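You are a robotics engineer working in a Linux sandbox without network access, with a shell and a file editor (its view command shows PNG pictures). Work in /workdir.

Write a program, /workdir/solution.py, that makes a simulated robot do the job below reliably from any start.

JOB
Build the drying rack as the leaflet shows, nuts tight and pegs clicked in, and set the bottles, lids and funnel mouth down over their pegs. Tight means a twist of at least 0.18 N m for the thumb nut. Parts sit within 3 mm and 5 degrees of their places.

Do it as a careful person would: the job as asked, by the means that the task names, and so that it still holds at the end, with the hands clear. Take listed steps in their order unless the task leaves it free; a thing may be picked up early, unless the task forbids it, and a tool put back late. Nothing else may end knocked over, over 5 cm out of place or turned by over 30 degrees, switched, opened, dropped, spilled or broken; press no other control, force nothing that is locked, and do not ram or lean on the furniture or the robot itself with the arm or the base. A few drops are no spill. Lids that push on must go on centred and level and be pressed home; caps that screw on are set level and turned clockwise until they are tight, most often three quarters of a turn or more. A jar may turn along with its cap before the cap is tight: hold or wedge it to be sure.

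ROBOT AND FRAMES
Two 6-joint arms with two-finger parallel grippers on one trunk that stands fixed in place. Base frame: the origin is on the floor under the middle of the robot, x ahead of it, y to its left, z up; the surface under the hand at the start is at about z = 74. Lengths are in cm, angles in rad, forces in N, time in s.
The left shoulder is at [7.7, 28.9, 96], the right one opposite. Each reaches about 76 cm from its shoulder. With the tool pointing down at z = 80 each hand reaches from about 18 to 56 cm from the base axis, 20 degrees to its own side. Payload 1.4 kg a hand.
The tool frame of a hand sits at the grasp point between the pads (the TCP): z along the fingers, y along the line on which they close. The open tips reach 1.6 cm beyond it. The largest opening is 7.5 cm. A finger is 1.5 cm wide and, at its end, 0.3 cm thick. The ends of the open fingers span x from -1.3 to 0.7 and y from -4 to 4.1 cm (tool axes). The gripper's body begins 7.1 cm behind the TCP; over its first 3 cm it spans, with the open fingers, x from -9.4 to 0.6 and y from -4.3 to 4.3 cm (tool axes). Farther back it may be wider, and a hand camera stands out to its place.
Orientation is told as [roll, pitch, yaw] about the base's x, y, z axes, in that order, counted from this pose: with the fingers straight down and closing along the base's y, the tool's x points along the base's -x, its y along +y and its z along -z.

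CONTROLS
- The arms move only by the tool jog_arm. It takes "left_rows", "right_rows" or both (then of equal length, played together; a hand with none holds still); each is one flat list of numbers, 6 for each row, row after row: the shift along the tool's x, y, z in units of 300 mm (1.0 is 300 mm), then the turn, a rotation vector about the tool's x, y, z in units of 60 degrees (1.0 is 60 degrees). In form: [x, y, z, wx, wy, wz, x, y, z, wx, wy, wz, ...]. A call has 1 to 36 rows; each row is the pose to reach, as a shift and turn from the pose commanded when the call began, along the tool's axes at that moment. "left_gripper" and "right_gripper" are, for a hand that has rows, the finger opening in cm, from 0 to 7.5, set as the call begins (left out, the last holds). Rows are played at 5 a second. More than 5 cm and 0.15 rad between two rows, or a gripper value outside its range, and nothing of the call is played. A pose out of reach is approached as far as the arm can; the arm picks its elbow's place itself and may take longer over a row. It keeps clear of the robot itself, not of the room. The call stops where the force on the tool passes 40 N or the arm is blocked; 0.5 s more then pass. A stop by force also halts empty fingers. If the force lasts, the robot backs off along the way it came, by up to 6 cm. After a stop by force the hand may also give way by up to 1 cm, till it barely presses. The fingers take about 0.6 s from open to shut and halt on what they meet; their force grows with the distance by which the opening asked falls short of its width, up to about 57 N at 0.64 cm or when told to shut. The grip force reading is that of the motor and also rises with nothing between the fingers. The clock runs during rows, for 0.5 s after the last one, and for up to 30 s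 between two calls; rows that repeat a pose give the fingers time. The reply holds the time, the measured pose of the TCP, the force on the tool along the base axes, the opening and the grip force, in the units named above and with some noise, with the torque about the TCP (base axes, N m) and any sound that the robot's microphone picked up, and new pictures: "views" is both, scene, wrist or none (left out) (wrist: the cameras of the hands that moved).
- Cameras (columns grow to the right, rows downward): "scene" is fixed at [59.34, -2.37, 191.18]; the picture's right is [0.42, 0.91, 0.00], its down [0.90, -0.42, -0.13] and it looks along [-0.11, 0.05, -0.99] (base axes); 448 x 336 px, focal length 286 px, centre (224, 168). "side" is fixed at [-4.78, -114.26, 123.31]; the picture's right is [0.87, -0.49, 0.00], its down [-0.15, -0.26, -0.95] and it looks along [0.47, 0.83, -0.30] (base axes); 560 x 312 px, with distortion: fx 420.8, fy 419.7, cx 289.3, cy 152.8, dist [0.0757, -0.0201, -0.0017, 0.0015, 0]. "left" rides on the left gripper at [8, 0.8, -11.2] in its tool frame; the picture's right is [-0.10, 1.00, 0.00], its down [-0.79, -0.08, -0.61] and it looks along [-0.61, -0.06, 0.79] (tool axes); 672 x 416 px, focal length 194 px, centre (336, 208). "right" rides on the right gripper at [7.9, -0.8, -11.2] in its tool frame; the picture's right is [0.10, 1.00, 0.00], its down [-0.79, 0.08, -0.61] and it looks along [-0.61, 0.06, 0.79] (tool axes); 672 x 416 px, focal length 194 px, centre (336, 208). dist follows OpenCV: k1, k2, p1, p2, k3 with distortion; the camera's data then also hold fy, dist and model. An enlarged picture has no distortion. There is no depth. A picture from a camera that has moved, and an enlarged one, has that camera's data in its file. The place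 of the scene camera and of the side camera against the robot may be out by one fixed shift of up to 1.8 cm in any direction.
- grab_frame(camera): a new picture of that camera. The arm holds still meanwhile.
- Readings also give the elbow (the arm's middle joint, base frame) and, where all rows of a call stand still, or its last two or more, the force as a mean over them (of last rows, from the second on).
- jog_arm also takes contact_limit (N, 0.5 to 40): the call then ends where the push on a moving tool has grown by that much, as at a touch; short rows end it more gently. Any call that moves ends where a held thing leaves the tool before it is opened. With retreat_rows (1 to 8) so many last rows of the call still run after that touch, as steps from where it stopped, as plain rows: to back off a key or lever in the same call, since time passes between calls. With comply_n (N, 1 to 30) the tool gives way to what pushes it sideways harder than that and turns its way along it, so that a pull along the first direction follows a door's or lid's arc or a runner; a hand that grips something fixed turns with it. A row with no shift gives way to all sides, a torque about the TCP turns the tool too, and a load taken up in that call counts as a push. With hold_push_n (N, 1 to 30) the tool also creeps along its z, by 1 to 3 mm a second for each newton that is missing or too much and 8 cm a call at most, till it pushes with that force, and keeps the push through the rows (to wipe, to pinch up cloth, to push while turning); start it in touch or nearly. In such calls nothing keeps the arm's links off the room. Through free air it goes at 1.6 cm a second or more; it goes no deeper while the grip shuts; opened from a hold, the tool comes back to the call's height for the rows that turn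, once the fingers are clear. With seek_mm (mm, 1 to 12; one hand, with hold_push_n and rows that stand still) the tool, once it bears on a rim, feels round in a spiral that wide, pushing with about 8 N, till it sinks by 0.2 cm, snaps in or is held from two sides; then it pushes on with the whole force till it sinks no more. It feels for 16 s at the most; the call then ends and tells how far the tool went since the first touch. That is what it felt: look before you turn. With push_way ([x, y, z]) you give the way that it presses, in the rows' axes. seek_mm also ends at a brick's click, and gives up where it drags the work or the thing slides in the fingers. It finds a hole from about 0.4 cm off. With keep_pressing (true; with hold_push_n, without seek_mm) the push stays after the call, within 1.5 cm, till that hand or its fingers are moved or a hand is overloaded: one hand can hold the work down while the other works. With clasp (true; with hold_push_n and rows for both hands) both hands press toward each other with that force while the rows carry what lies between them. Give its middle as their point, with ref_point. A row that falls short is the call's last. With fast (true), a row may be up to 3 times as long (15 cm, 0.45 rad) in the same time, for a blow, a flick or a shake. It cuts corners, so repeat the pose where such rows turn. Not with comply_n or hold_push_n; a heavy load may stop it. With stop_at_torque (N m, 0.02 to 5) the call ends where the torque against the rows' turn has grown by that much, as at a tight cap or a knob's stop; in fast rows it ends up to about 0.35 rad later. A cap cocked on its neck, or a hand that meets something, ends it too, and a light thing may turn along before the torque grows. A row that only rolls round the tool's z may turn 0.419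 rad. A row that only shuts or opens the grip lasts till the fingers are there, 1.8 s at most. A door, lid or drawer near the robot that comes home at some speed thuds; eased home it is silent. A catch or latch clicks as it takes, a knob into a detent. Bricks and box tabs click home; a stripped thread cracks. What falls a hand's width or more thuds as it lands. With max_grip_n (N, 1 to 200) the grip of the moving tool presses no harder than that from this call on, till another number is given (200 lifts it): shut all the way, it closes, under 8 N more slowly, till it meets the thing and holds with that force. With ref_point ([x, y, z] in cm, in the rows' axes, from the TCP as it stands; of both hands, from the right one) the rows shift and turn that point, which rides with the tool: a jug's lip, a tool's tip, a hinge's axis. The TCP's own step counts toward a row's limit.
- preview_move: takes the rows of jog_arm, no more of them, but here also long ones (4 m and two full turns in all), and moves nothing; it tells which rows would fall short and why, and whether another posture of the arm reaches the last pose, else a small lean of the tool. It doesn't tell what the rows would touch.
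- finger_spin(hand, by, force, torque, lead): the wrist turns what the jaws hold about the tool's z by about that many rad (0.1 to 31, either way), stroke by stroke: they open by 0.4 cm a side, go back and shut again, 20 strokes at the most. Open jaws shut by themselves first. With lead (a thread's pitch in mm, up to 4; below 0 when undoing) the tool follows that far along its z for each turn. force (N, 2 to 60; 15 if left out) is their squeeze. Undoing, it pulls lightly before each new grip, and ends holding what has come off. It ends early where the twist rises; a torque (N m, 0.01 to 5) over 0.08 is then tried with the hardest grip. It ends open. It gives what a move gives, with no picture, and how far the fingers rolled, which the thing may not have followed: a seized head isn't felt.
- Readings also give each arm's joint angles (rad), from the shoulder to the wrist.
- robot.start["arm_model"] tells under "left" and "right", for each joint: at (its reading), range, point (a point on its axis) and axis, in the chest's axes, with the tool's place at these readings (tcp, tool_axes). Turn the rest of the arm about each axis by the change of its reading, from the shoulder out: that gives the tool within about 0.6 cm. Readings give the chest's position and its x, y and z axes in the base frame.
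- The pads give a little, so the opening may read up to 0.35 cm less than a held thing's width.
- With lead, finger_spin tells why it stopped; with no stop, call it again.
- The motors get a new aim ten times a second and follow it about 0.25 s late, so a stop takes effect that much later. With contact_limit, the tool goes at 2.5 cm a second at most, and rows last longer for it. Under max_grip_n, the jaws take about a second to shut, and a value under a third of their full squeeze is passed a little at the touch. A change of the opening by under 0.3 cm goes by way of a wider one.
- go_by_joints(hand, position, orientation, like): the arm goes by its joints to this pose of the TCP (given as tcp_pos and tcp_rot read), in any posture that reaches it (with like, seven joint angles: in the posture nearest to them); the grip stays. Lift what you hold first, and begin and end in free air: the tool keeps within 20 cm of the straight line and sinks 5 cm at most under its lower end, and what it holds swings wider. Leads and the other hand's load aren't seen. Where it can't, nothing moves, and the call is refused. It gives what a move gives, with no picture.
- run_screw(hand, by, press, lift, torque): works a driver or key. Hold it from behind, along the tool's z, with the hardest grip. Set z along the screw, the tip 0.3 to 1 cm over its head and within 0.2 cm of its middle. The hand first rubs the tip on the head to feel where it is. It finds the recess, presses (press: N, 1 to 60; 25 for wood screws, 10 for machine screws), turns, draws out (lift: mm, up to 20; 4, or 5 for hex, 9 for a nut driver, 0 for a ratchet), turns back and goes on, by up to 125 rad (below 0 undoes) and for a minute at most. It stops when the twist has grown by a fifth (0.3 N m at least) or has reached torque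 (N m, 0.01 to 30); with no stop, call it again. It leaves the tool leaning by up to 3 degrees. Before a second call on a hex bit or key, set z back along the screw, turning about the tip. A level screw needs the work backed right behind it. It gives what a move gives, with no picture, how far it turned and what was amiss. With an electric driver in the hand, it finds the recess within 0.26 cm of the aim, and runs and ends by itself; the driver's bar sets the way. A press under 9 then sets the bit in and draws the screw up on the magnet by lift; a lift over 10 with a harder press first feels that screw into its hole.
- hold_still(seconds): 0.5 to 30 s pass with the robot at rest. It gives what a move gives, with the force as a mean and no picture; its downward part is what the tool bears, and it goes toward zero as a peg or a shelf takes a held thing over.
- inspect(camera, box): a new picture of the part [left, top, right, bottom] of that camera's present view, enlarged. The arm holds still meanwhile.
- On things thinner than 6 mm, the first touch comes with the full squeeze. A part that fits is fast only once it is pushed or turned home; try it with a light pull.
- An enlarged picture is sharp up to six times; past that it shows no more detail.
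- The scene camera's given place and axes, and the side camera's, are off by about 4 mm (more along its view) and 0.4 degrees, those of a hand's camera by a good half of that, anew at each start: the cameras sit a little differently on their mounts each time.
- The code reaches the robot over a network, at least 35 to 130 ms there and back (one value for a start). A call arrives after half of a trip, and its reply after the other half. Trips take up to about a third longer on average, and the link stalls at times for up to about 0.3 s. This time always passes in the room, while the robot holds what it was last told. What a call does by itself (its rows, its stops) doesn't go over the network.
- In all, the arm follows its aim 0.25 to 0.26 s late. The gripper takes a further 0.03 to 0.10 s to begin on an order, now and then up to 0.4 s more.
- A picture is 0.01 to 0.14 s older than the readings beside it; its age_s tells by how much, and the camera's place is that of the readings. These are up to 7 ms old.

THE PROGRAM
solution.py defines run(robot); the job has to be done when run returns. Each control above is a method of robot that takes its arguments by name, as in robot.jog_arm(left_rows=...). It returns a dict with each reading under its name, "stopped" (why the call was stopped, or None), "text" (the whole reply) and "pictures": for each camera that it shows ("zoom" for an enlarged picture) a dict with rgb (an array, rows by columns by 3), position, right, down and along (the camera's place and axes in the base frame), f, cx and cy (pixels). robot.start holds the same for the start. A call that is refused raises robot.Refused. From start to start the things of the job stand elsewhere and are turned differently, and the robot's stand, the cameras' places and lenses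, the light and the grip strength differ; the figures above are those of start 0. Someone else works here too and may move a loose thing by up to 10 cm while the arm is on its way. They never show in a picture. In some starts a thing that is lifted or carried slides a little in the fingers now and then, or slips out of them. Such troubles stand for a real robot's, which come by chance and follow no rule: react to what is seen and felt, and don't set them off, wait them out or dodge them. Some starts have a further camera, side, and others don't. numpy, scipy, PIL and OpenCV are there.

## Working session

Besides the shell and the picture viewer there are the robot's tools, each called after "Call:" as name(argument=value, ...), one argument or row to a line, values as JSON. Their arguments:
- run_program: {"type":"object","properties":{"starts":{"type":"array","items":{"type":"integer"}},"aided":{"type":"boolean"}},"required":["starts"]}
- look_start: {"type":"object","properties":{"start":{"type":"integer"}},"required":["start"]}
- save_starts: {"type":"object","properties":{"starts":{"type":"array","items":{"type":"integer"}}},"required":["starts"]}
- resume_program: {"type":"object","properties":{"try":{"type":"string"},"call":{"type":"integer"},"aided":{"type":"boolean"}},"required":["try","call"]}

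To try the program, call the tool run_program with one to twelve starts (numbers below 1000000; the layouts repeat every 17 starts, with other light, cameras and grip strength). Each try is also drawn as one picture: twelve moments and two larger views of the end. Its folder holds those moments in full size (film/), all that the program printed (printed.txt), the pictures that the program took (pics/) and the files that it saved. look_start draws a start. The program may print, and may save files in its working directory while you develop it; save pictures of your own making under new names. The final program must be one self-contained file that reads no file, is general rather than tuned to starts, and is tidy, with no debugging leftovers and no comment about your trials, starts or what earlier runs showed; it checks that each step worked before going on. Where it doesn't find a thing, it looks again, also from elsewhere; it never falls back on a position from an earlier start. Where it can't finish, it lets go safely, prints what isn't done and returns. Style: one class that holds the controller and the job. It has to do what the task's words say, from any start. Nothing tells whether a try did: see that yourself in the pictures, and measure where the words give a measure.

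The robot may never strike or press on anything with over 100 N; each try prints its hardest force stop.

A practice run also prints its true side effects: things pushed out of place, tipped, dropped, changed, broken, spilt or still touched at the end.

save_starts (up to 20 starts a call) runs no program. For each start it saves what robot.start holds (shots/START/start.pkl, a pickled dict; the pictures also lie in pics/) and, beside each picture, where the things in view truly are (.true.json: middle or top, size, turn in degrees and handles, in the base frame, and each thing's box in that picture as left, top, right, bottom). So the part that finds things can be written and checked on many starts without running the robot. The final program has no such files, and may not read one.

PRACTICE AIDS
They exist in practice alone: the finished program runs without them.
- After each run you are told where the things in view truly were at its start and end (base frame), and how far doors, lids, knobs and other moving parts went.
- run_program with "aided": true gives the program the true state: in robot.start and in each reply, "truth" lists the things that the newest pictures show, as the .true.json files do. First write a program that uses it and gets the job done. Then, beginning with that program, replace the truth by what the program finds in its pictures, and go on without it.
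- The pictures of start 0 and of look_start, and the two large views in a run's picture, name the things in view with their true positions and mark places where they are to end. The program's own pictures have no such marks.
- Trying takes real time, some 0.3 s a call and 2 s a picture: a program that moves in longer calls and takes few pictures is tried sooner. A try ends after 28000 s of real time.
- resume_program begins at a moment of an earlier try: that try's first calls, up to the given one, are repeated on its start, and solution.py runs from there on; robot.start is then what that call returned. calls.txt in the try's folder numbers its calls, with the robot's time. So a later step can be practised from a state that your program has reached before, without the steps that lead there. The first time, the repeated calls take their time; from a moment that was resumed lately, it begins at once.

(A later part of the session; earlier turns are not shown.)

View /tmp/a.png

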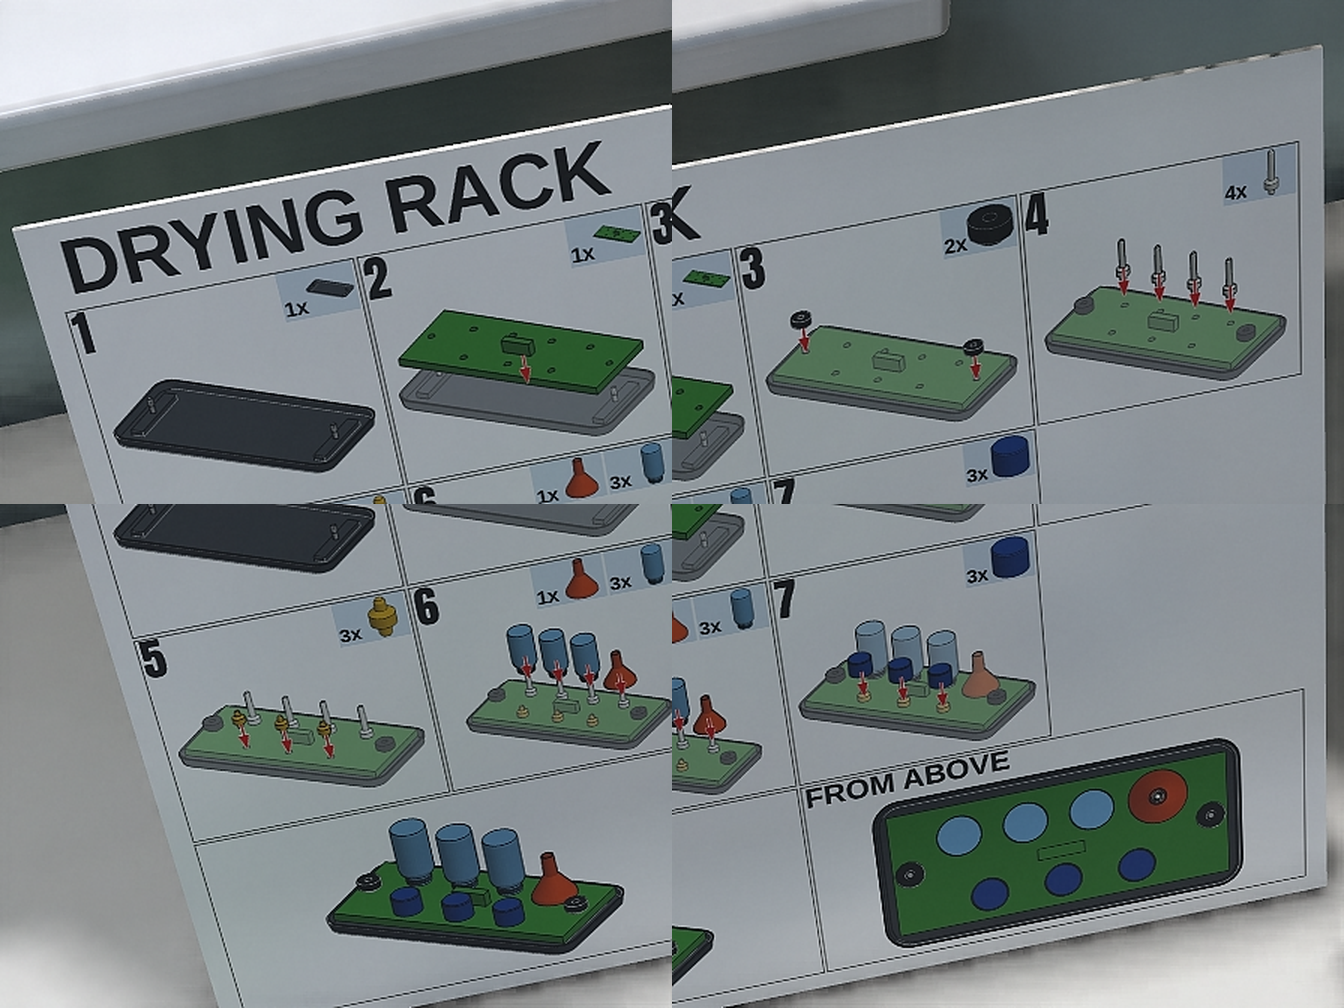

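View /tmp/b.png

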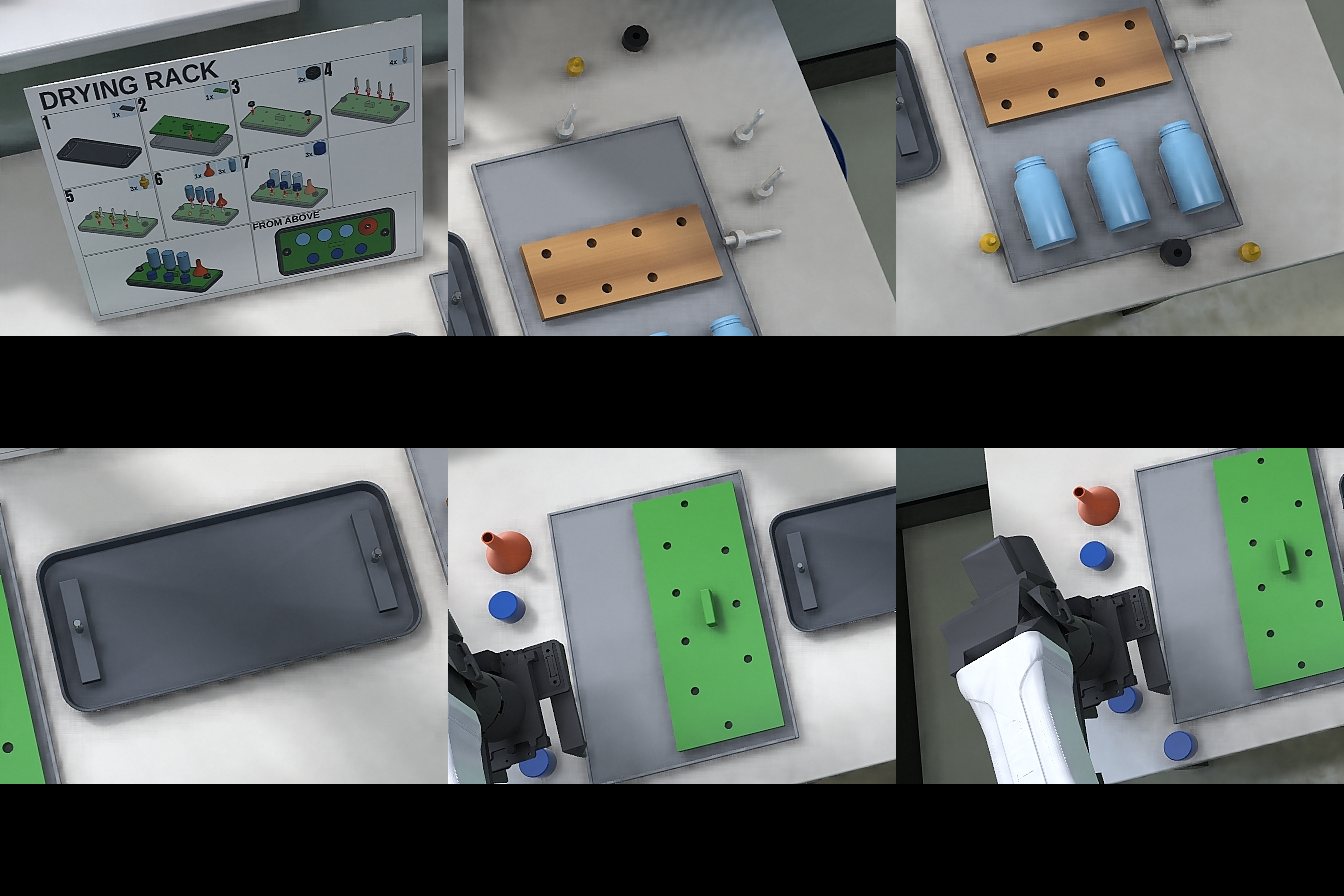

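```bash
mkdir -p /workdir/dev; cd /workdir/dev; cat > k0.py <<'EOF'
import pickle, numpy as np
from scipy.spatial.transform import Rotation as Rot
np.set_printoptions(precision=3,suppress=True)
for s in (0,1,5):
  st=pickle.load(open(f'../shots/{s}/start.pkl','rb'))
  for h in ('left','right'):
    m=st['arm_model'][h]
    P=np.array(m['point']);A=np.array(m['axis']);q=np.array(m['at']);tcp=np.array(m['tcp']);R=np.array(m['tool_axes']).T
    tgt=np.array([0,0,0,np.pi/2,0,np.pi/2,0])
    for j in range(6,-1,-1):
        if j==2: continue
        r=Rot.from_rotvec(A[j]/np.linalg.norm(A[j])*(tgt[j]-q[j])).as_matrix()
        tcp=P[j]+r@(tcp-P[j]);R=r@R
        for k in range(j+1,7):
            P[k]=P[j]+r@(P[k]-P[j]);A[k]=r@A[k]
    print(s,h);print(np.c_[P,A][[0,1,3,4,5,6]]);print(tcp,R.ravel())
    p=st['pictures'][h]
    Rt=Rot.from_euler('xyz',st[h+'_tcp_rot']).as_matrix()@np.diag([-1,1,-1])
    print('cam',Rt.T@(p['position']-st[h+'_tcp_pos']),(Rt.T@np.c_[p['right'],p['down'],p['along']]).T.ravel())
EOF
python3 k0.py
```

```text
0 left
[[ 6.    30.    -4.09   0.     0.    -1.   ]
 [ 7.998 30.     0.    -0.     1.     0.   ]
 [ 8.003 29.999 26.404 -0.     1.     0.   ]
 [32.506 29.999 32.394 -0.     1.     0.   ]
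 [39.904 30.004 36.346  0.     0.     1.   ]
 [43.436 30.002 32.389 -1.    -0.     0.   ]]
[56.528 30.003 27.992] [-0. -0.  1. -0.  1.  0. -1. -0. -0.]
cam [  7.92    0.842 -11.185] [-0.099  0.995 -0.001 -0.786 -0.079 -0.613 -0.61  -0.06   0.79 ]
0 right
[[  6.    -30.     -4.09    0.      0.      1.   ]
 [  7.999 -29.995   0.      0.      1.      0.   ]
 [  7.996 -29.998  26.399   0.      1.      0.   ]
 [ 32.495 -29.995  32.4     0.      1.     -0.   ]
 [ 39.893 -30.002  36.357   0.     -0.     -1.   ]
 [ 43.426 -30.003  32.406   1.     -0.      0.   ]]
[ 56.523 -30.001  28.006] [ 0.  0.  1.  0.  1. -0. -1.  0.  0.]
cam [  8.04   -0.795 -11.204] [ 0.097  0.995 -0.    -0.787  0.076 -0.612 -0.609  0.06   0.791]
1 left
[[ 6.    30.    -4.09   0.     0.    -1.   ]
 [ 7.999 29.995 -0.    -0.     1.     0.   ]
 [ 7.999 29.997 26.4   -0.     1.    -0.   ]
 [32.503 29.998 32.398 -0.     1.     0.   ]
 [39.901 30.005 36.348  0.     0.     1.   ]
 [43.433 30.006 32.401 -1.    -0.     0.   ]]
[56.533 30.001 27.998] [-0. -0.  1.  0.  1.  0. -1.  0. -0.]
cam [  7.869   0.803 -11.222] [-0.098  0.995 -0.001 -0.787 -0.078 -0.612 -0.609 -0.059  0.791]
1 right
[[  6.    -30.     -4.09    0.      0.      1.   ]
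 [  8.002 -29.997   0.     -0.      1.      0.   ]
 [  7.996 -29.996  26.397  -0.      1.     -0.   ]
 [ 32.5   -30.     32.396  -0.      1.     -0.   ]
 [ 39.903 -29.998  36.344   0.      0.     -1.   ]
 [ 43.431 -30.001  32.395   1.      0.      0.   ]]
[ 56.525 -29.997  28.005] [ 0. -0.  1.  0.  1.  0. -1. -0.  0.]
cam [  7.993  -0.695 -11.165] [ 0.099  0.995 -0.002 -0.787  0.077 -0.612 -0.609  0.062  0.791]
5 left
[[ 6.    30.    -4.09   0.     0.    -1.   ]
 [ 8.    30.002  0.     0.     1.     0.   ]
 [ 8.006 29.999 26.4    0.     1.    -0.   ]
 [32.5   29.999 32.4    0.     1.    -0.   ]
 [39.902 29.999 36.345  0.    -0.     1.   ]
 [43.43  29.998 32.4   -1.     0.     0.   ]]
[56.527 29.999 27.997] [-0. -0.  1.  0.  1. -0. -1.  0. -0.]
cam [  8.019   0.712 -11.184] [-0.096  0.995 -0.001 -0.786 -0.077 -0.613 -0.61  -0.058  0.79 ]
5 right
[[  6.    -30.     -4.09    0.      0.      1.   ]
 [  7.999 -29.998   0.      0.      1.      0.   ]
 [  8.003 -30.     26.401   0.      1.     -0.   ]
 [ 32.498 -30.     32.4     0.      1.     -0.   ]
 [ 39.896 -30.001  36.348   0.     -0.     -1.   ]
 [ 43.429 -30.002  32.405   1.     -0.      0.   ]]
[ 56.527 -30.01   28.007] [ 0.  0.  1. -0.  1. -0. -1. -0.  0.]
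cam [  7.876  -0.766 -11.174] [ 0.098  0.995 -0.001 -0.786  0.077 -0.613 -0.61   0.06   0.79 ]
```

```bash
cd /workdir/dev; cat > kin.py <<'EOF'
import numpy as np
from scipy.spatial.transform import Rotation as Rot
R0=np.diag([-1.,1.,-1.])
R00=np.array([[0,0,1.],[0,1,0],[-1,0,0]])
SIDE={'left':1.,'right':-1.}
LIM=np.array([[-2.5,2.5],[-1.53589,2.05949],[0.03491-np.pi/2,3.05433-np.pi/2],[-1.53589,1.53589],[-1.53589,1.53589],[-2.05949,2.05949]])
W2T=np.array([4.4,0,16.63])
def rx(a): c,s=np.cos(a),np.sin(a); return np.array([[1,0,0],[0,c,-s],[0,s,c]])
def ry(a): c,s=np.cos(a),np.sin(a); return np.array([[c,0,s],[0,1,0],[-s,0,c]])
def rz(a): c,s=np.cos(a),np.sin(a); return np.array([[c,-s,0],[s,c,0],[0,0,1]])
def rv(v): return Rot.from_rotvec(v).as_matrix()
def logr(R): return Rot.from_matrix(R).as_rotvec()
def rpy(v): return Rot.from_euler('xyz',v).as_matrix()@R0
def to_rpy(R): return Rot.from_matrix(R@R0).as_euler('xyz')
def canon(h,q):
    s=SIDE[h]
    return np.array([-s*q[0],q[1],q[3]-np.pi/2,q[4],s*(q[5]-np.pi/2),-s*q[6]])
def uncanon(h,a):
    s=SIDE[h]
    return [-s*a[0],a[1],0.,a[2]+np.pi/2,a[3],s*a[4]+np.pi/2,-s*a[5]]
def fk(h,a):
    R=rz(a[0]); p=np.array([6,30*SIDE[h],96.])+R@[2,0,0]
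    R=R@ry(a[1]); p=p+R@[0,0,26.4]
    R=R@ry(a[2]); p=p+R@[24.5,0,6.]
    R=R@ry(a[3]); p=p+R@[7.4,0,0]
    R=R@rz(a[4])@rx(a[5])@R00
    return p+R@W2T,R
def ik(h,p,R):
    """vectorised; returns joints (..,6), margin"""
    p=np.asarray(p,float);R=np.asarray(R,float)
    w=p-R@W2T-[6,30*SIDE[h],96.]
    a1=np.arctan2(w[...,1],w[...,0]);c,s=np.cos(a1),np.sin(a1)
    z=R[...,:,2];x=R[...,:,0];y=R[...,:,1]
    zr=c*z[...,0]+s*z[...,1];zt=-s*z[...,0]+c*z[...,1]
    a5=np.arcsin(np.clip(zt,-1,1));phi=np.arctan2(-z[...,2],zr)
    n=np.stack([np.sin(phi)*c,np.sin(phi)*s,np.cos(phi)],-1)
    a6=np.arctan2((y*n).sum(-1),-(x*n).sum(-1))
    r=np.hypot(w[...,0],w[...,1])-2-7.4*np.cos(phi);hh=w[...,2]+7.4*np.sin(phi)
    L1=26.4;L2=np.hypot(24.5,6);d=np.hypot(r,hh)
    ce=np.clip((d*d-L1*L1-L2*L2)/(2*L1*L2),-1,1);e=np.arccos(ce)
    a2=np.arctan2(r,hh)-np.arctan2(L2*np.sin(e),L1+L2*np.cos(e))
    a3=e-np.arctan2(24.5,6)
    a=np.stack([a1,a2,a3,phi-a2-a3,a5,a6],-1)
    m=np.minimum(a-LIM[:,0],LIM[:,1]-a).min(-1)
    return a,m,L1+L2-d
if __name__=='__main__':
    import pickle
    np.set_printoptions(precision=3,suppress=True)
    for s in (0,1,5):
        st=pickle.load(open(f'../shots/{s}/start.pkl','rb'))
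        for h in SIDE:
            a=canon(h,st[h+'_joint angles']);p,R=fk(h,a)
            print(p-st[h+'_tcp_pos'],logr(R@rpy(st[h+'_tcp_rot']).T),a-ik(h,p,R)[0],ik(h,p,R)[1:])
    # reach at z for tilt / roll
    for z in (76,79,84,90):
      for tilt in (0,10,20,30,45,60,75):
        out=[]
        for roll in (0,45,90,110):
            ok=[]
            for d in np.arange(5,80,.5):
                R=ry(-np.radians(tilt))@R0@rz(np.radians(roll))
                a,m,sl=ik('right',np.array([6+d,-30,z]),R)
                if m>0.02 and sl>0.5: ok.append(d)
            out.append((min(ok),max(ok)) if ok else None)
        print(z,tilt,[tuple(map(float,o)) if o else None for o in out])
EOF
python3 kin.py
```

```text
[ 0.034 -0.026 -0.015] [-0.    -0.002 -0.001] [ 0. -0.  0. -0.  0. -0.] (np.float64(0.26888999999999985), np.float64(11.08667704460371))
[-0.028 -0.     0.024] [-0.001  0.001  0.   ] [ 0.  0. -0.  0. -0.  0.] (np.float64(0.0398900000000002), np.float64(9.917235640632214))
[-0.016  0.002  0.01 ] [-0.     0.001 -0.002] [ 0.  0.  0. -0.  0.  0.] (np.float64(0.30388999999999977), np.float64(14.89324591777072))
[ 0.02  -0.04   0.032] [-0.001 -0.001  0.001] [-0.  0.  0. -0.  0.  0.] (np.float64(0.2358899999999997), np.float64(9.082158943583849))
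[-0.008  0.019 -0.026] [ 0.    -0.001  0.001] [ 0. -0.  0.  0.  0.  0.] (np.float64(0.23588999999999993), np.float64(13.96307064705367))
[-0.019  0.034 -0.028] [0.    0.001 0.   ] [ 0.  0. -0. -0. -0.  0.] (np.float64(0.13588999999999984), np.float64(11.263022078729662))
76 0 [(6.0, 48.5), (6.5, 49.5), (9.5, 52.5), (11.0, 54.0)]
76 10 [(10.0, 52.5), (11.0, 53.5), (13.5, 56.5), (15.5, 58.5)]
76 20 [(14.5, 57.0), (15.5, 58.0), (18.0, 61.0), (20.0, 62.5)]
76 30 [(19.0, 61.0), (20.0, 62.0), (22.5, 64.5), (24.0, 66.0)]
76 45 [(25.0, 67.0), (25.5, 67.5), (6.5, 69.5), (8.0, 70.5)]
76 60 [(32.0, 71.5), (9.0, 72.0), (9.0, 73.0), (10.0, 73.5)]
76 75 [(46.5, 74.0), (13.0, 74.0), (10.5, 74.0), (11.5, 74.0)]
79 0 [(5.0, 48.0), (5.0, 49.0), (6.5, 52.0), (8.0, 53.5)]
79 10 [(7.0, 52.0), (8.0, 53.5), (11.0, 56.5), (13.0, 58.0)]
79 20 [(12.0, 56.5), (13.0, 57.5), (16.5, 60.5), (18.5, 62.0)]
79 30 [(17.0, 60.5), (18.5, 62.0), (21.5, 64.5), (23.5, 66.0)]
79 45 [(24.5, 66.5), (25.5, 67.5), (6.5, 69.5), (28.5, 71.0)]
79 60 [(30.0, 71.5), (9.0, 72.0), (9.0, 73.5), (10.0, 74.0)]
79 75 [(44.0, 74.5), (13.0, 74.5), (10.5, 75.0), (11.5, 75.0)]
84 0 [(5.0, 47.0), (5.0, 48.0), (5.0, 51.5), (5.0, 53.0)]
84 10 [(5.0, 51.0), (5.0, 52.5), (5.0, 55.5), (5.0, 57.0)]
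84 20 [(5.0, 55.5), (5.0, 56.5), (5.0, 60.0), (5.0, 61.5)]
84 30 [(7.5, 60.0), (5.0, 61.0), (5.0, 64.0), (5.0, 65.5)]
84 45 [(20.0, 66.0), (6.0, 67.0), (6.5, 69.5), (8.0, 70.5)]
84 60 [(29.0, 71.5), (9.0, 72.0), (9.0, 73.5), (10.0, 74.5)]
84 75 [(37.0, 75.0), (39.0, 75.0), (10.5, 75.5), (11.5, 76.0)]
90 0 [(5.0, 45.0), (5.0, 46.0), (5.0, 49.0), (5.0, 50.5)]
90 10 [(5.0, 49.5), (5.0, 50.5), (5.0, 53.5), (5.0, 55.5)]
90 20 [(5.0, 53.5), (5.0, 55.0), (5.0, 58.0), (6.0, 59.5)]
90 30 [(5.0, 58.0), (6.0, 59.5), (7.0, 62.5), (8.0, 64.0)]
90 45 [(11.5, 65.0), (9.5, 66.0), (9.0, 68.5), (8.0, 70.0)]
90 60 [(18.5, 70.5), (12.5, 71.5), (9.0, 73.0), (10.0, 74.0)]
90 75 [(32.0, 75.0), (13.0, 75.0), (10.5, 76.0), (11.5, 76.5)]
```

```bash
cd /workdir/dev; cat > base0.py <<'EOF'
import sys,time,pickle,json
sys.path.insert(0,'/workdir/dev')
from kin import *
np.set_printoptions(precision=3,suppress=True,linewidth=200)
class Dev:
    def __init__(s,robot):
        s.r=robot;s.last=robot.start;s.log=[];s.cmd={h:s.pose(h) for h in SIDE}
    def pose(s,h): return np.array(s.last[h+'_tcp_pos']),rpy(s.last[h+'_tcp_rot'])
    def call(s,name,**k):
        t=time.time();r=getattr(s.r,name)(**k)
        if 'left_tcp_pos' in r or 'right_tcp_pos' in r: s.last={**s.last,**r}
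        s.log.append((name,k,r,time.time()-t));return r
    def move(s,h,p,R,grip=None,step=3.,hold=0,**k):
        p0,Rc=s.cmd[h];d=Rc.T@(np.array(p,float)-p0);w=logr(Rc.T@R)
        n=int(max(1,np.ceil(np.linalg.norm(d)/step),np.ceil(np.linalg.norm(w)/.12)))
        if n+hold>36:
            s.move(h,(p0+p)/2,Rc@rv(w/2),grip,step);return s.move(h,p,R,grip,step,hold,**k)
        rows=[]
        for i in list(range(1,n+1))+[n]*hold: rows+=list(d*i/n/30)+list(w*i/n/(np.pi/3))
        k[h+'_rows']=[float(v) for v in rows]
        if grip is not None:k[h+'_gripper']=grip
        r=s.call('jog_arm',**k);s.cmd[h]=(np.array(p,float),R)
        pm,Rm=s.pose(h)
        print(h,'t',r['time_s'],'to',np.array(p,float),'err',pm-p,np.degrees(logr(Rm@R.T)),'F',r[h+'_ft_force'],r['stopped'],'gap',r[h+'_finger_gap'],'rt %.1f'%s.log[-1][3])
        return r
    def zoom(s,cam,box):
        r=s.call('inspect',camera=cam,box=[int(v) for v in box]);return r['pictures']['zoom']
    def grab(s,cam): return s.call('grab_frame',camera=cam)['pictures'][cam]
    def zoom_at(s,cam,pic,p,k=6):
        d=np.array(p)-pic['position'];z=d@pic['along'];u=pic['cx']+pic['f']*(d@pic['right'])/z;v=pic['cy']+pic['f']*(d@pic['down'])/z
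        H,W=pic['rgb'].shape[:2];w=W/k;hh=H/k
        u=np.clip(u,w/2,W-w/2);v=np.clip(v,hh/2,H-hh/2)
        return s.zoom(cam,[u-w/2,v-hh/2,u+w/2,v+hh/2])
    def save(s,name='log.pkl'): pickle.dump((s.r.start,s.log),open(name,'wb'))
def down(yaw=0,tilt=0,roll=0): return rz(np.radians(yaw))@ry(-np.radians(tilt))@R0@rz(np.radians(roll))
EOF
cd ..; cat > solution.py <<'EOF'
import sys; sys.path.insert(0,'/workdir/dev')
from base0 import *
def run(robot):
    d=Dev(robot);P=robot.start['pictures']
    d.move('right',[35,-25,98],down())
    d.zoom_at('side',P['side'],[35,-25,108],4)
    d.move('right',[35,-25,98],down(70))
    d.zoom_at('side',P['side'],[35,-25,108],4)
    d.move('right',[35,-25,98],down(-25))
    d.zoom_at('side',P['side'],[35,-25,108],4)
    d.zoom_at('side',P['side'],[35,-25,101],6)
    r=d.move('right',[50,-50,88],down(-25))
    print(r['text']);print(r.keys())
    p=d.grab('right'); print(d.log[-1][2]['text'],d.log[-1][2].keys())
    d.zoom_at('right',p,[48.1,-50.3,75],5)
    d.zoom_at('right',p,[52.8,-52.8,77],4)
    d.move('right',[30,-42,86],down(-25))
    p=d.grab('right')
    d.zoom_at('right',p,[27.6,-39.8,75],6)
    d.zoom_at('right',p,[35.3,-43.3,76.7],2.5)
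    d.move('right',[45,-17,86],down(10),grip=1.0)
    p=d.grab('right')
    d.zoom_at('right',p,[48.6,-17.3,76],4)
    d.move('left',[46,24,86],down(0))
    p=d.grab('left')
    d.zoom_at('left',p,[46.4,23.6,76],3)
    d.zoom_at('side',P['side'],[48.6,-17.3,76],6)
    d.zoom_at('side',P['side'],[35,-43.3,76],6)
    d.zoom_at('side',P['side'],[55,-52,76],6)
    print([round(l[3],1) for l in d.log])
    d.save()
EOF
```

```text
(no output)
```

Call:
run_program(
  starts=[1],
)

```text
start 1: the program ran to its end; ended at 21 s after 24 calls; force stops 0; side effects: none; picture: runs/004_start1/film.png
truly, at the start (base frame, cm): drip pan middle [48.6, -3.0, 76.0], turned -90.0 degrees; peg deck middle [46.4, 23.6, 76.2], turned 0.0 degrees; wide-mouth bottle middle [35.3, -28.1, 76.7], turned 90.0 degrees; deep lid middle [26.0, 40.3, 75.3], turned 65.0 degrees; wide-mouth bottle middle [35.3, -35.7, 76.7], turned 90.0 degrees; deep lid middle [52.8, 47.3, 75.3], turned 161.0 degrees; wide-mouth bottle middle [35.3, -43.3, 76.7], turned 90.0 degrees; deep lid middle [33.3, 46.3, 75.3], turned -154.0 degrees; small funnel middle [60.2, 46.5, 77.3], turned 169.0 degrees; thumb nut middle [27.6, -39.8, 75.0], turned -176.0 degrees; thumb nut middle [73.8, -45.6, 74.8], turned 146.0 degrees; long peg middle [59.5, -53.0, 77.4], turned -17.0 degrees; long peg middle [48.1, -50.3, 74.9], turned -10.0 degrees; long peg middle [64.8, -34.3, 77.4], turned -117.0 degrees; long peg middle [52.8, -52.8, 77.4], turned 126.0 degrees; short peg middle [71.8, -37.8, 75.6], turned 32.0 degrees
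truly, at the end (base frame, cm): drip pan middle [48.6, -3.0, 76.0], turned -90.0 degrees; peg deck middle [46.4, 23.6, 76.2], turned 0.0 degrees; wide-mouth bottle middle [35.3, -28.1, 76.7], turned 90.0 degrees; wide-mouth bottle middle [35.3, -35.7, 76.7], turned 90.0 degrees; deep lid middle [52.8, 47.3, 75.3], turned 161.0 degrees; wide-mouth bottle middle [35.3, -43.3, 76.7], turned 90.0 degrees; deep lid middle [33.3, 46.3, 75.3], turned -154.0 degrees; small funnel middle [60.2, 46.5, 77.3], turned 169.0 degrees; thumb nut middle [27.6, -39.8, 75.0], turned -176.0 degrees; thumb nut middle [73.8, -45.6, 74.8], turned 146.0 degrees; long peg middle [59.5, -53.0, 77.4], turned -17.0 degrees; long peg middle [48.1, -50.3, 74.9], turned -10.0 degrees; long peg middle [64.8, -34.3, 77.4], turned -117.0 degrees; long peg middle [52.8, -52.8, 77.4], turned 126.0 degrees; short peg middle [71.8, -37.8, 75.6], turned 32.0 degrees; short peg middle [25.7, -46.7, 75.6], turned 161.0 degrees
right t 3.5 to [ 35. -25.  98.] err [-0.08 -0.04 -0.02] [ 0.401 -0.286  0.001] F [-6.1, -0.9, -1.9] None gap 7.5 rt 2.9
right t 6.5 to [ 35. -25.  98.] err [ 0.02 -0.04 -0.23] [ 0.171  0.792 -0.673] F [3.9, 0.2, 1.9] None gap 7.5 rt 2.0
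right t 10.0 to [ 35. -25.  98.] err [ 0.1   0.09 -0.16] [0.143 0.313 0.878] F [2.3, 0.2, 1.9] None gap 7.5 rt 2.7
right t 13.0 to [ 50. -50.  88.] err [0.98 1.41 1.61] [-2.977 -6.894 -0.195] F [-14.0, 6.4, -4.0] None gap 7.5 rt 2.0
time_s: 13.0
left_tcp_pos: [30.21, 39.11, 95.58]
left_tcp_rot: [0.01, 0.009, 0.004]
left_ft_force: [-0.4, 0.8, 0.2]
left_moment: [-0.01, -0.01, -0.02]
left_finger_gap: 7.5
left_grip_force: 0.0
left_joint angles: [-0.302, 0.117, 0.0, 1.799, 1.232, 1.583, -0.3]
left_elbow: [10.89, 31.49, 122.16]
right_tcp_pos: [50.98, -48.59, 89.61]
right_tcp_rot: [0.004, -0.131, -0.44]
right_ft_force: [-14.0, 6.4, -4.0]
right_moment: [-0.32, -0.64, -0.07]
right_finger_gap: 7.5
right_grip_force: 0.1
right_joint angles: [-0.394, 1.082, 0.0, 0.506, 1.424, 1.574, 0.045]
right_elbow: [29.39, -39.7, 108.4]
right hand out of reach, approached as far as the arm can: row 11 (row 11: joint 4 at its end (1 is at the shoulder); short by 2.9 cm and 0.0 rad)
right joints allow a turn about the tool's z of: [2.094, -2.094]
chest position: [0.02, 0.0, 96.01]
chest axes: [[1.0, 0.0, 0.0], [0.0, 1.0, 0.0], [0.0, 0.0, 1.0]]
dict_keys(['stopped', 'text', 'time_s', 'left_tcp_pos', 'left_tcp_rot', 'left_ft_force', 'left_moment', 'left_finger_gap', 'left_grip_force', 'left_joint angles', 'left_elbow', 'right_tcp_pos', 'right_tcp_rot', 'right_ft_force', 'right_moment', 'right_finger_gap', 'right_grip_force', 'right_joint angles', 'right_elbow', 'right hand out of reach, approached as far as the arm can', "right joints allow a turn about the tool's z of", 'chest position', 'chest axes', 'pictures'])
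taken dict_keys(['stopped', 'text', 'taken', 'pictures'])
right t 15.5 to [ 30. -42.  86.] err [-1.2   2.28  0.76] [-0.059  0.28  -0.095] F [6.3, -1.7, 0.0] None gap 7.5 rt 1.6
right t 18.4 to [ 45. -17.  86.] err [-1.41  2.32  1.13] [ 0.397 -0.63  -0.831] F [-8.4, -3.6, -0.9] None gap 1.0 rt 3.0
left t 20.8 to [46. 24. 86.] err [-0.12  0.29  0.31] [ 0.172 -0.172  0.   ] F [-10.6, 2.1, 0.0] None gap 7.5 rt 1.9
[2.9, 1.1, 2.0, 1.1, 2.7, 0.8, 0.7, 2.0, 1.1, 0.6, 0.6, 1.6, 0.9, 0.6, 0.7, 3.0, 1.3, 0.8, 1.9, 0.9, 0.7, 0.6, 0.6, 0.5]
```

```bash
cd /workdir; ls runs/*; cat runs/004*/printed.txt
```

```text
runs/002_start1:
pics

runs/003_start1:
calls.txt
film
film.png
pics
printed.txt
solution.py

runs/004_start1:
calls.txt
film
film.png
log.pkl
pics
printed.txt
solution.py
right t 3.5 to [ 35. -25.  98.] err [-0.08 -0.04 -0.02] [ 0.401 -0.286  0.001] F [-6.1, -0.9, -1.9] None gap 7.5 rt 2.9
right t 6.5 to [ 35. -25.  98.] err [ 0.02 -0.04 -0.23] [ 0.171  0.792 -0.673] F [3.9, 0.2, 1.9] None gap 7.5 rt 2.0
right t 10.0 to [ 35. -25.  98.] err [ 0.1   0.09 -0.16] [0.143 0.313 0.878] F [2.3, 0.2, 1.9] None gap 7.5 rt 2.7
right t 13.0 to [ 50. -50.  88.] err [0.98 1.41 1.61] [-2.977 -6.894 -0.195] F [-14.0, 6.4, -4.0] None gap 7.5 rt 2.0
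time_s: 13.0
left_tcp_pos: [30.21, 39.11, 95.58]
left_tcp_rot: [0.01, 0.009, 0.004]
left_ft_force: [-0.4, 0.8, 0.2]
left_moment: [-0.01, -0.01, -0.02]
left_finger_gap: 7.5
left_grip_force: 0.0
left_joint angles: [-0.302, 0.117, 0.0, 1.799, 1.232, 1.583, -0.3]
left_elbow: [10.89, 31.49, 122.16]
right_tcp_pos: [50.98, -48.59, 89.61]
right_tcp_rot: [0.004, -0.131, -0.44]
right_ft_force: [-14.0, 6.4, -4.0]
right_moment: [-0.32, -0.64, -0.07]
right_finger_gap: 7.5
right_grip_force: 0.1
right_joint angles: [-0.394, 1.082, 0.0, 0.506, 1.424, 1.574, 0.045]
right_elbow: [29.39, -39.7, 108.4]
right hand out of reach, approached as far as the arm can: row 11 (row 11: joint 4 at its end (1 is at the shoulder); short by 2.9 cm and 0.0 rad)
right joints allow a turn about the tool's z of: [2.094, -2.094]
chest position: [0.02, 0.0, 96.01]
chest axes: [[1.0, 0.0, 0.0], [0.0, 1.0, 0.0], [0.0, 0.0, 1.0]]
dict_keys(['stopped', 'text', 'time_s', 'left_tcp_pos', 'left_tcp_rot', 'left_ft_force', 'left_moment', 'left_finger_gap', 'left_grip_force', 'left_joint angles', 'left_elbow', 'right_tcp_pos', 'right_tcp_rot', 'right_ft_force', 'right_moment', 'right_finger_gap', 'right_grip_force', 'right_joint angles', 'right_elbow', 'right hand out of reach, approached as far as the arm can', "right joints allow a turn about the tool's z of", 'chest position', 'chest axes', 'pictures'])
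taken dict_keys(['stopped', 'text', 'taken', 'pictures'])
right t 15.5 to [ 30. -42.  86.] err [-1.2   2.28  0.76] [-0.059  0.28  -0.095] F [6.3, -1.7, 0.0] None gap 7.5 rt 1.6
right t 18.4 to [ 45. -17.  86.] err [-1.41  2.32  1.13] [ 0.397 -0.63  -0.831] F [-8.4, -3.6, -0.9] None gap 1.0 rt 3.0
left t 20.8 to [46. 24. 86.] err [-0.12  0.29  0.31] [ 0.172 -0.172  0.   ] F [-10.6, 2.1, 0.0] None gap 7.5 rt 1.9
[2.9, 1.1, 2.0, 1.1, 2.7, 0.8, 0.7, 2.0, 1.1, 0.6, 0.6, 1.6, 0.9, 0.6, 0.7, 3.0, 1.3, 0.8, 1.9, 0.9, 0.7, 0.6, 0.6, 0.5]
```

```bash
cd /workdir; cat > dev/mont.py <<'EOF'
import sys,glob
from PIL import Image,ImageDraw
out,cols,w=sys.argv[1],int(sys.argv[2]),int(sys.argv[3]);fs=sys.argv[4:]
ims=[Image.open(f).convert('RGB') for f in fs]
ims=[i.resize((w,int(i.height*w/i.width)),Image.LANCZOS) for i in ims]
h=max(i.height for i in ims);rows=(len(ims)+cols-1)//cols
m=Image.new('RGB',(w*cols,h*rows))
for k,(i,f) in enumerate(zip(ims,fs)):
    ImageDraw.Draw(i).text((3,3),f.split('/')[-1],fill=(255,0,255));m.paste(i,((k%cols)*w,(k//cols)*h))
m.save(out)
EOF
ls runs/004*/pics/*.png | tr '\n' ' '; cd runs/004*/pics; python3 /workdir/dev/mont.py /tmp/a.png 2 700 $(ls *zoom.png | head -4); python3 /workdir/dev/mont.py /tmp/b.png 2 672 $(ls *.png | grep -v 000_ | tail -n +5 | head -6);  python3 /workdir/dev/mont.py /tmp/c.png 2 672 $(ls *.png | grep -v 000_ | tail -n +11)
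```

```text
runs/004_start1/pics/000_left.png runs/004_start1/pics/000_right.png runs/004_start1/pics/000_scene.png runs/004_start1/pics/000_side.png runs/004_start1/pics/002_zoom.png runs/004_start1/pics/005_zoom.png runs/004_start1/pics/007_zoom.png runs/004_start1/pics/008_zoom.png runs/004_start1/pics/011_right.png runs/004_start1/pics/012_zoom.png runs/004_start1/pics/013_zoom.png runs/004_start1/pics/015_right.png runs/004_start1/pics/016_zoom.png runs/004_start1/pics/017_zoom.png runs/004_start1/pics/020_right.png runs/004_start1/pics/021_zoom.png runs/004_start1/pics/023_left.png runs/004_start1/pics/024_zoom.png runs/004_start1/pics/025_zoom.png runs/004_start1/pics/026_zoom.png runs/004_start1/pics/027_zoom.png 
```

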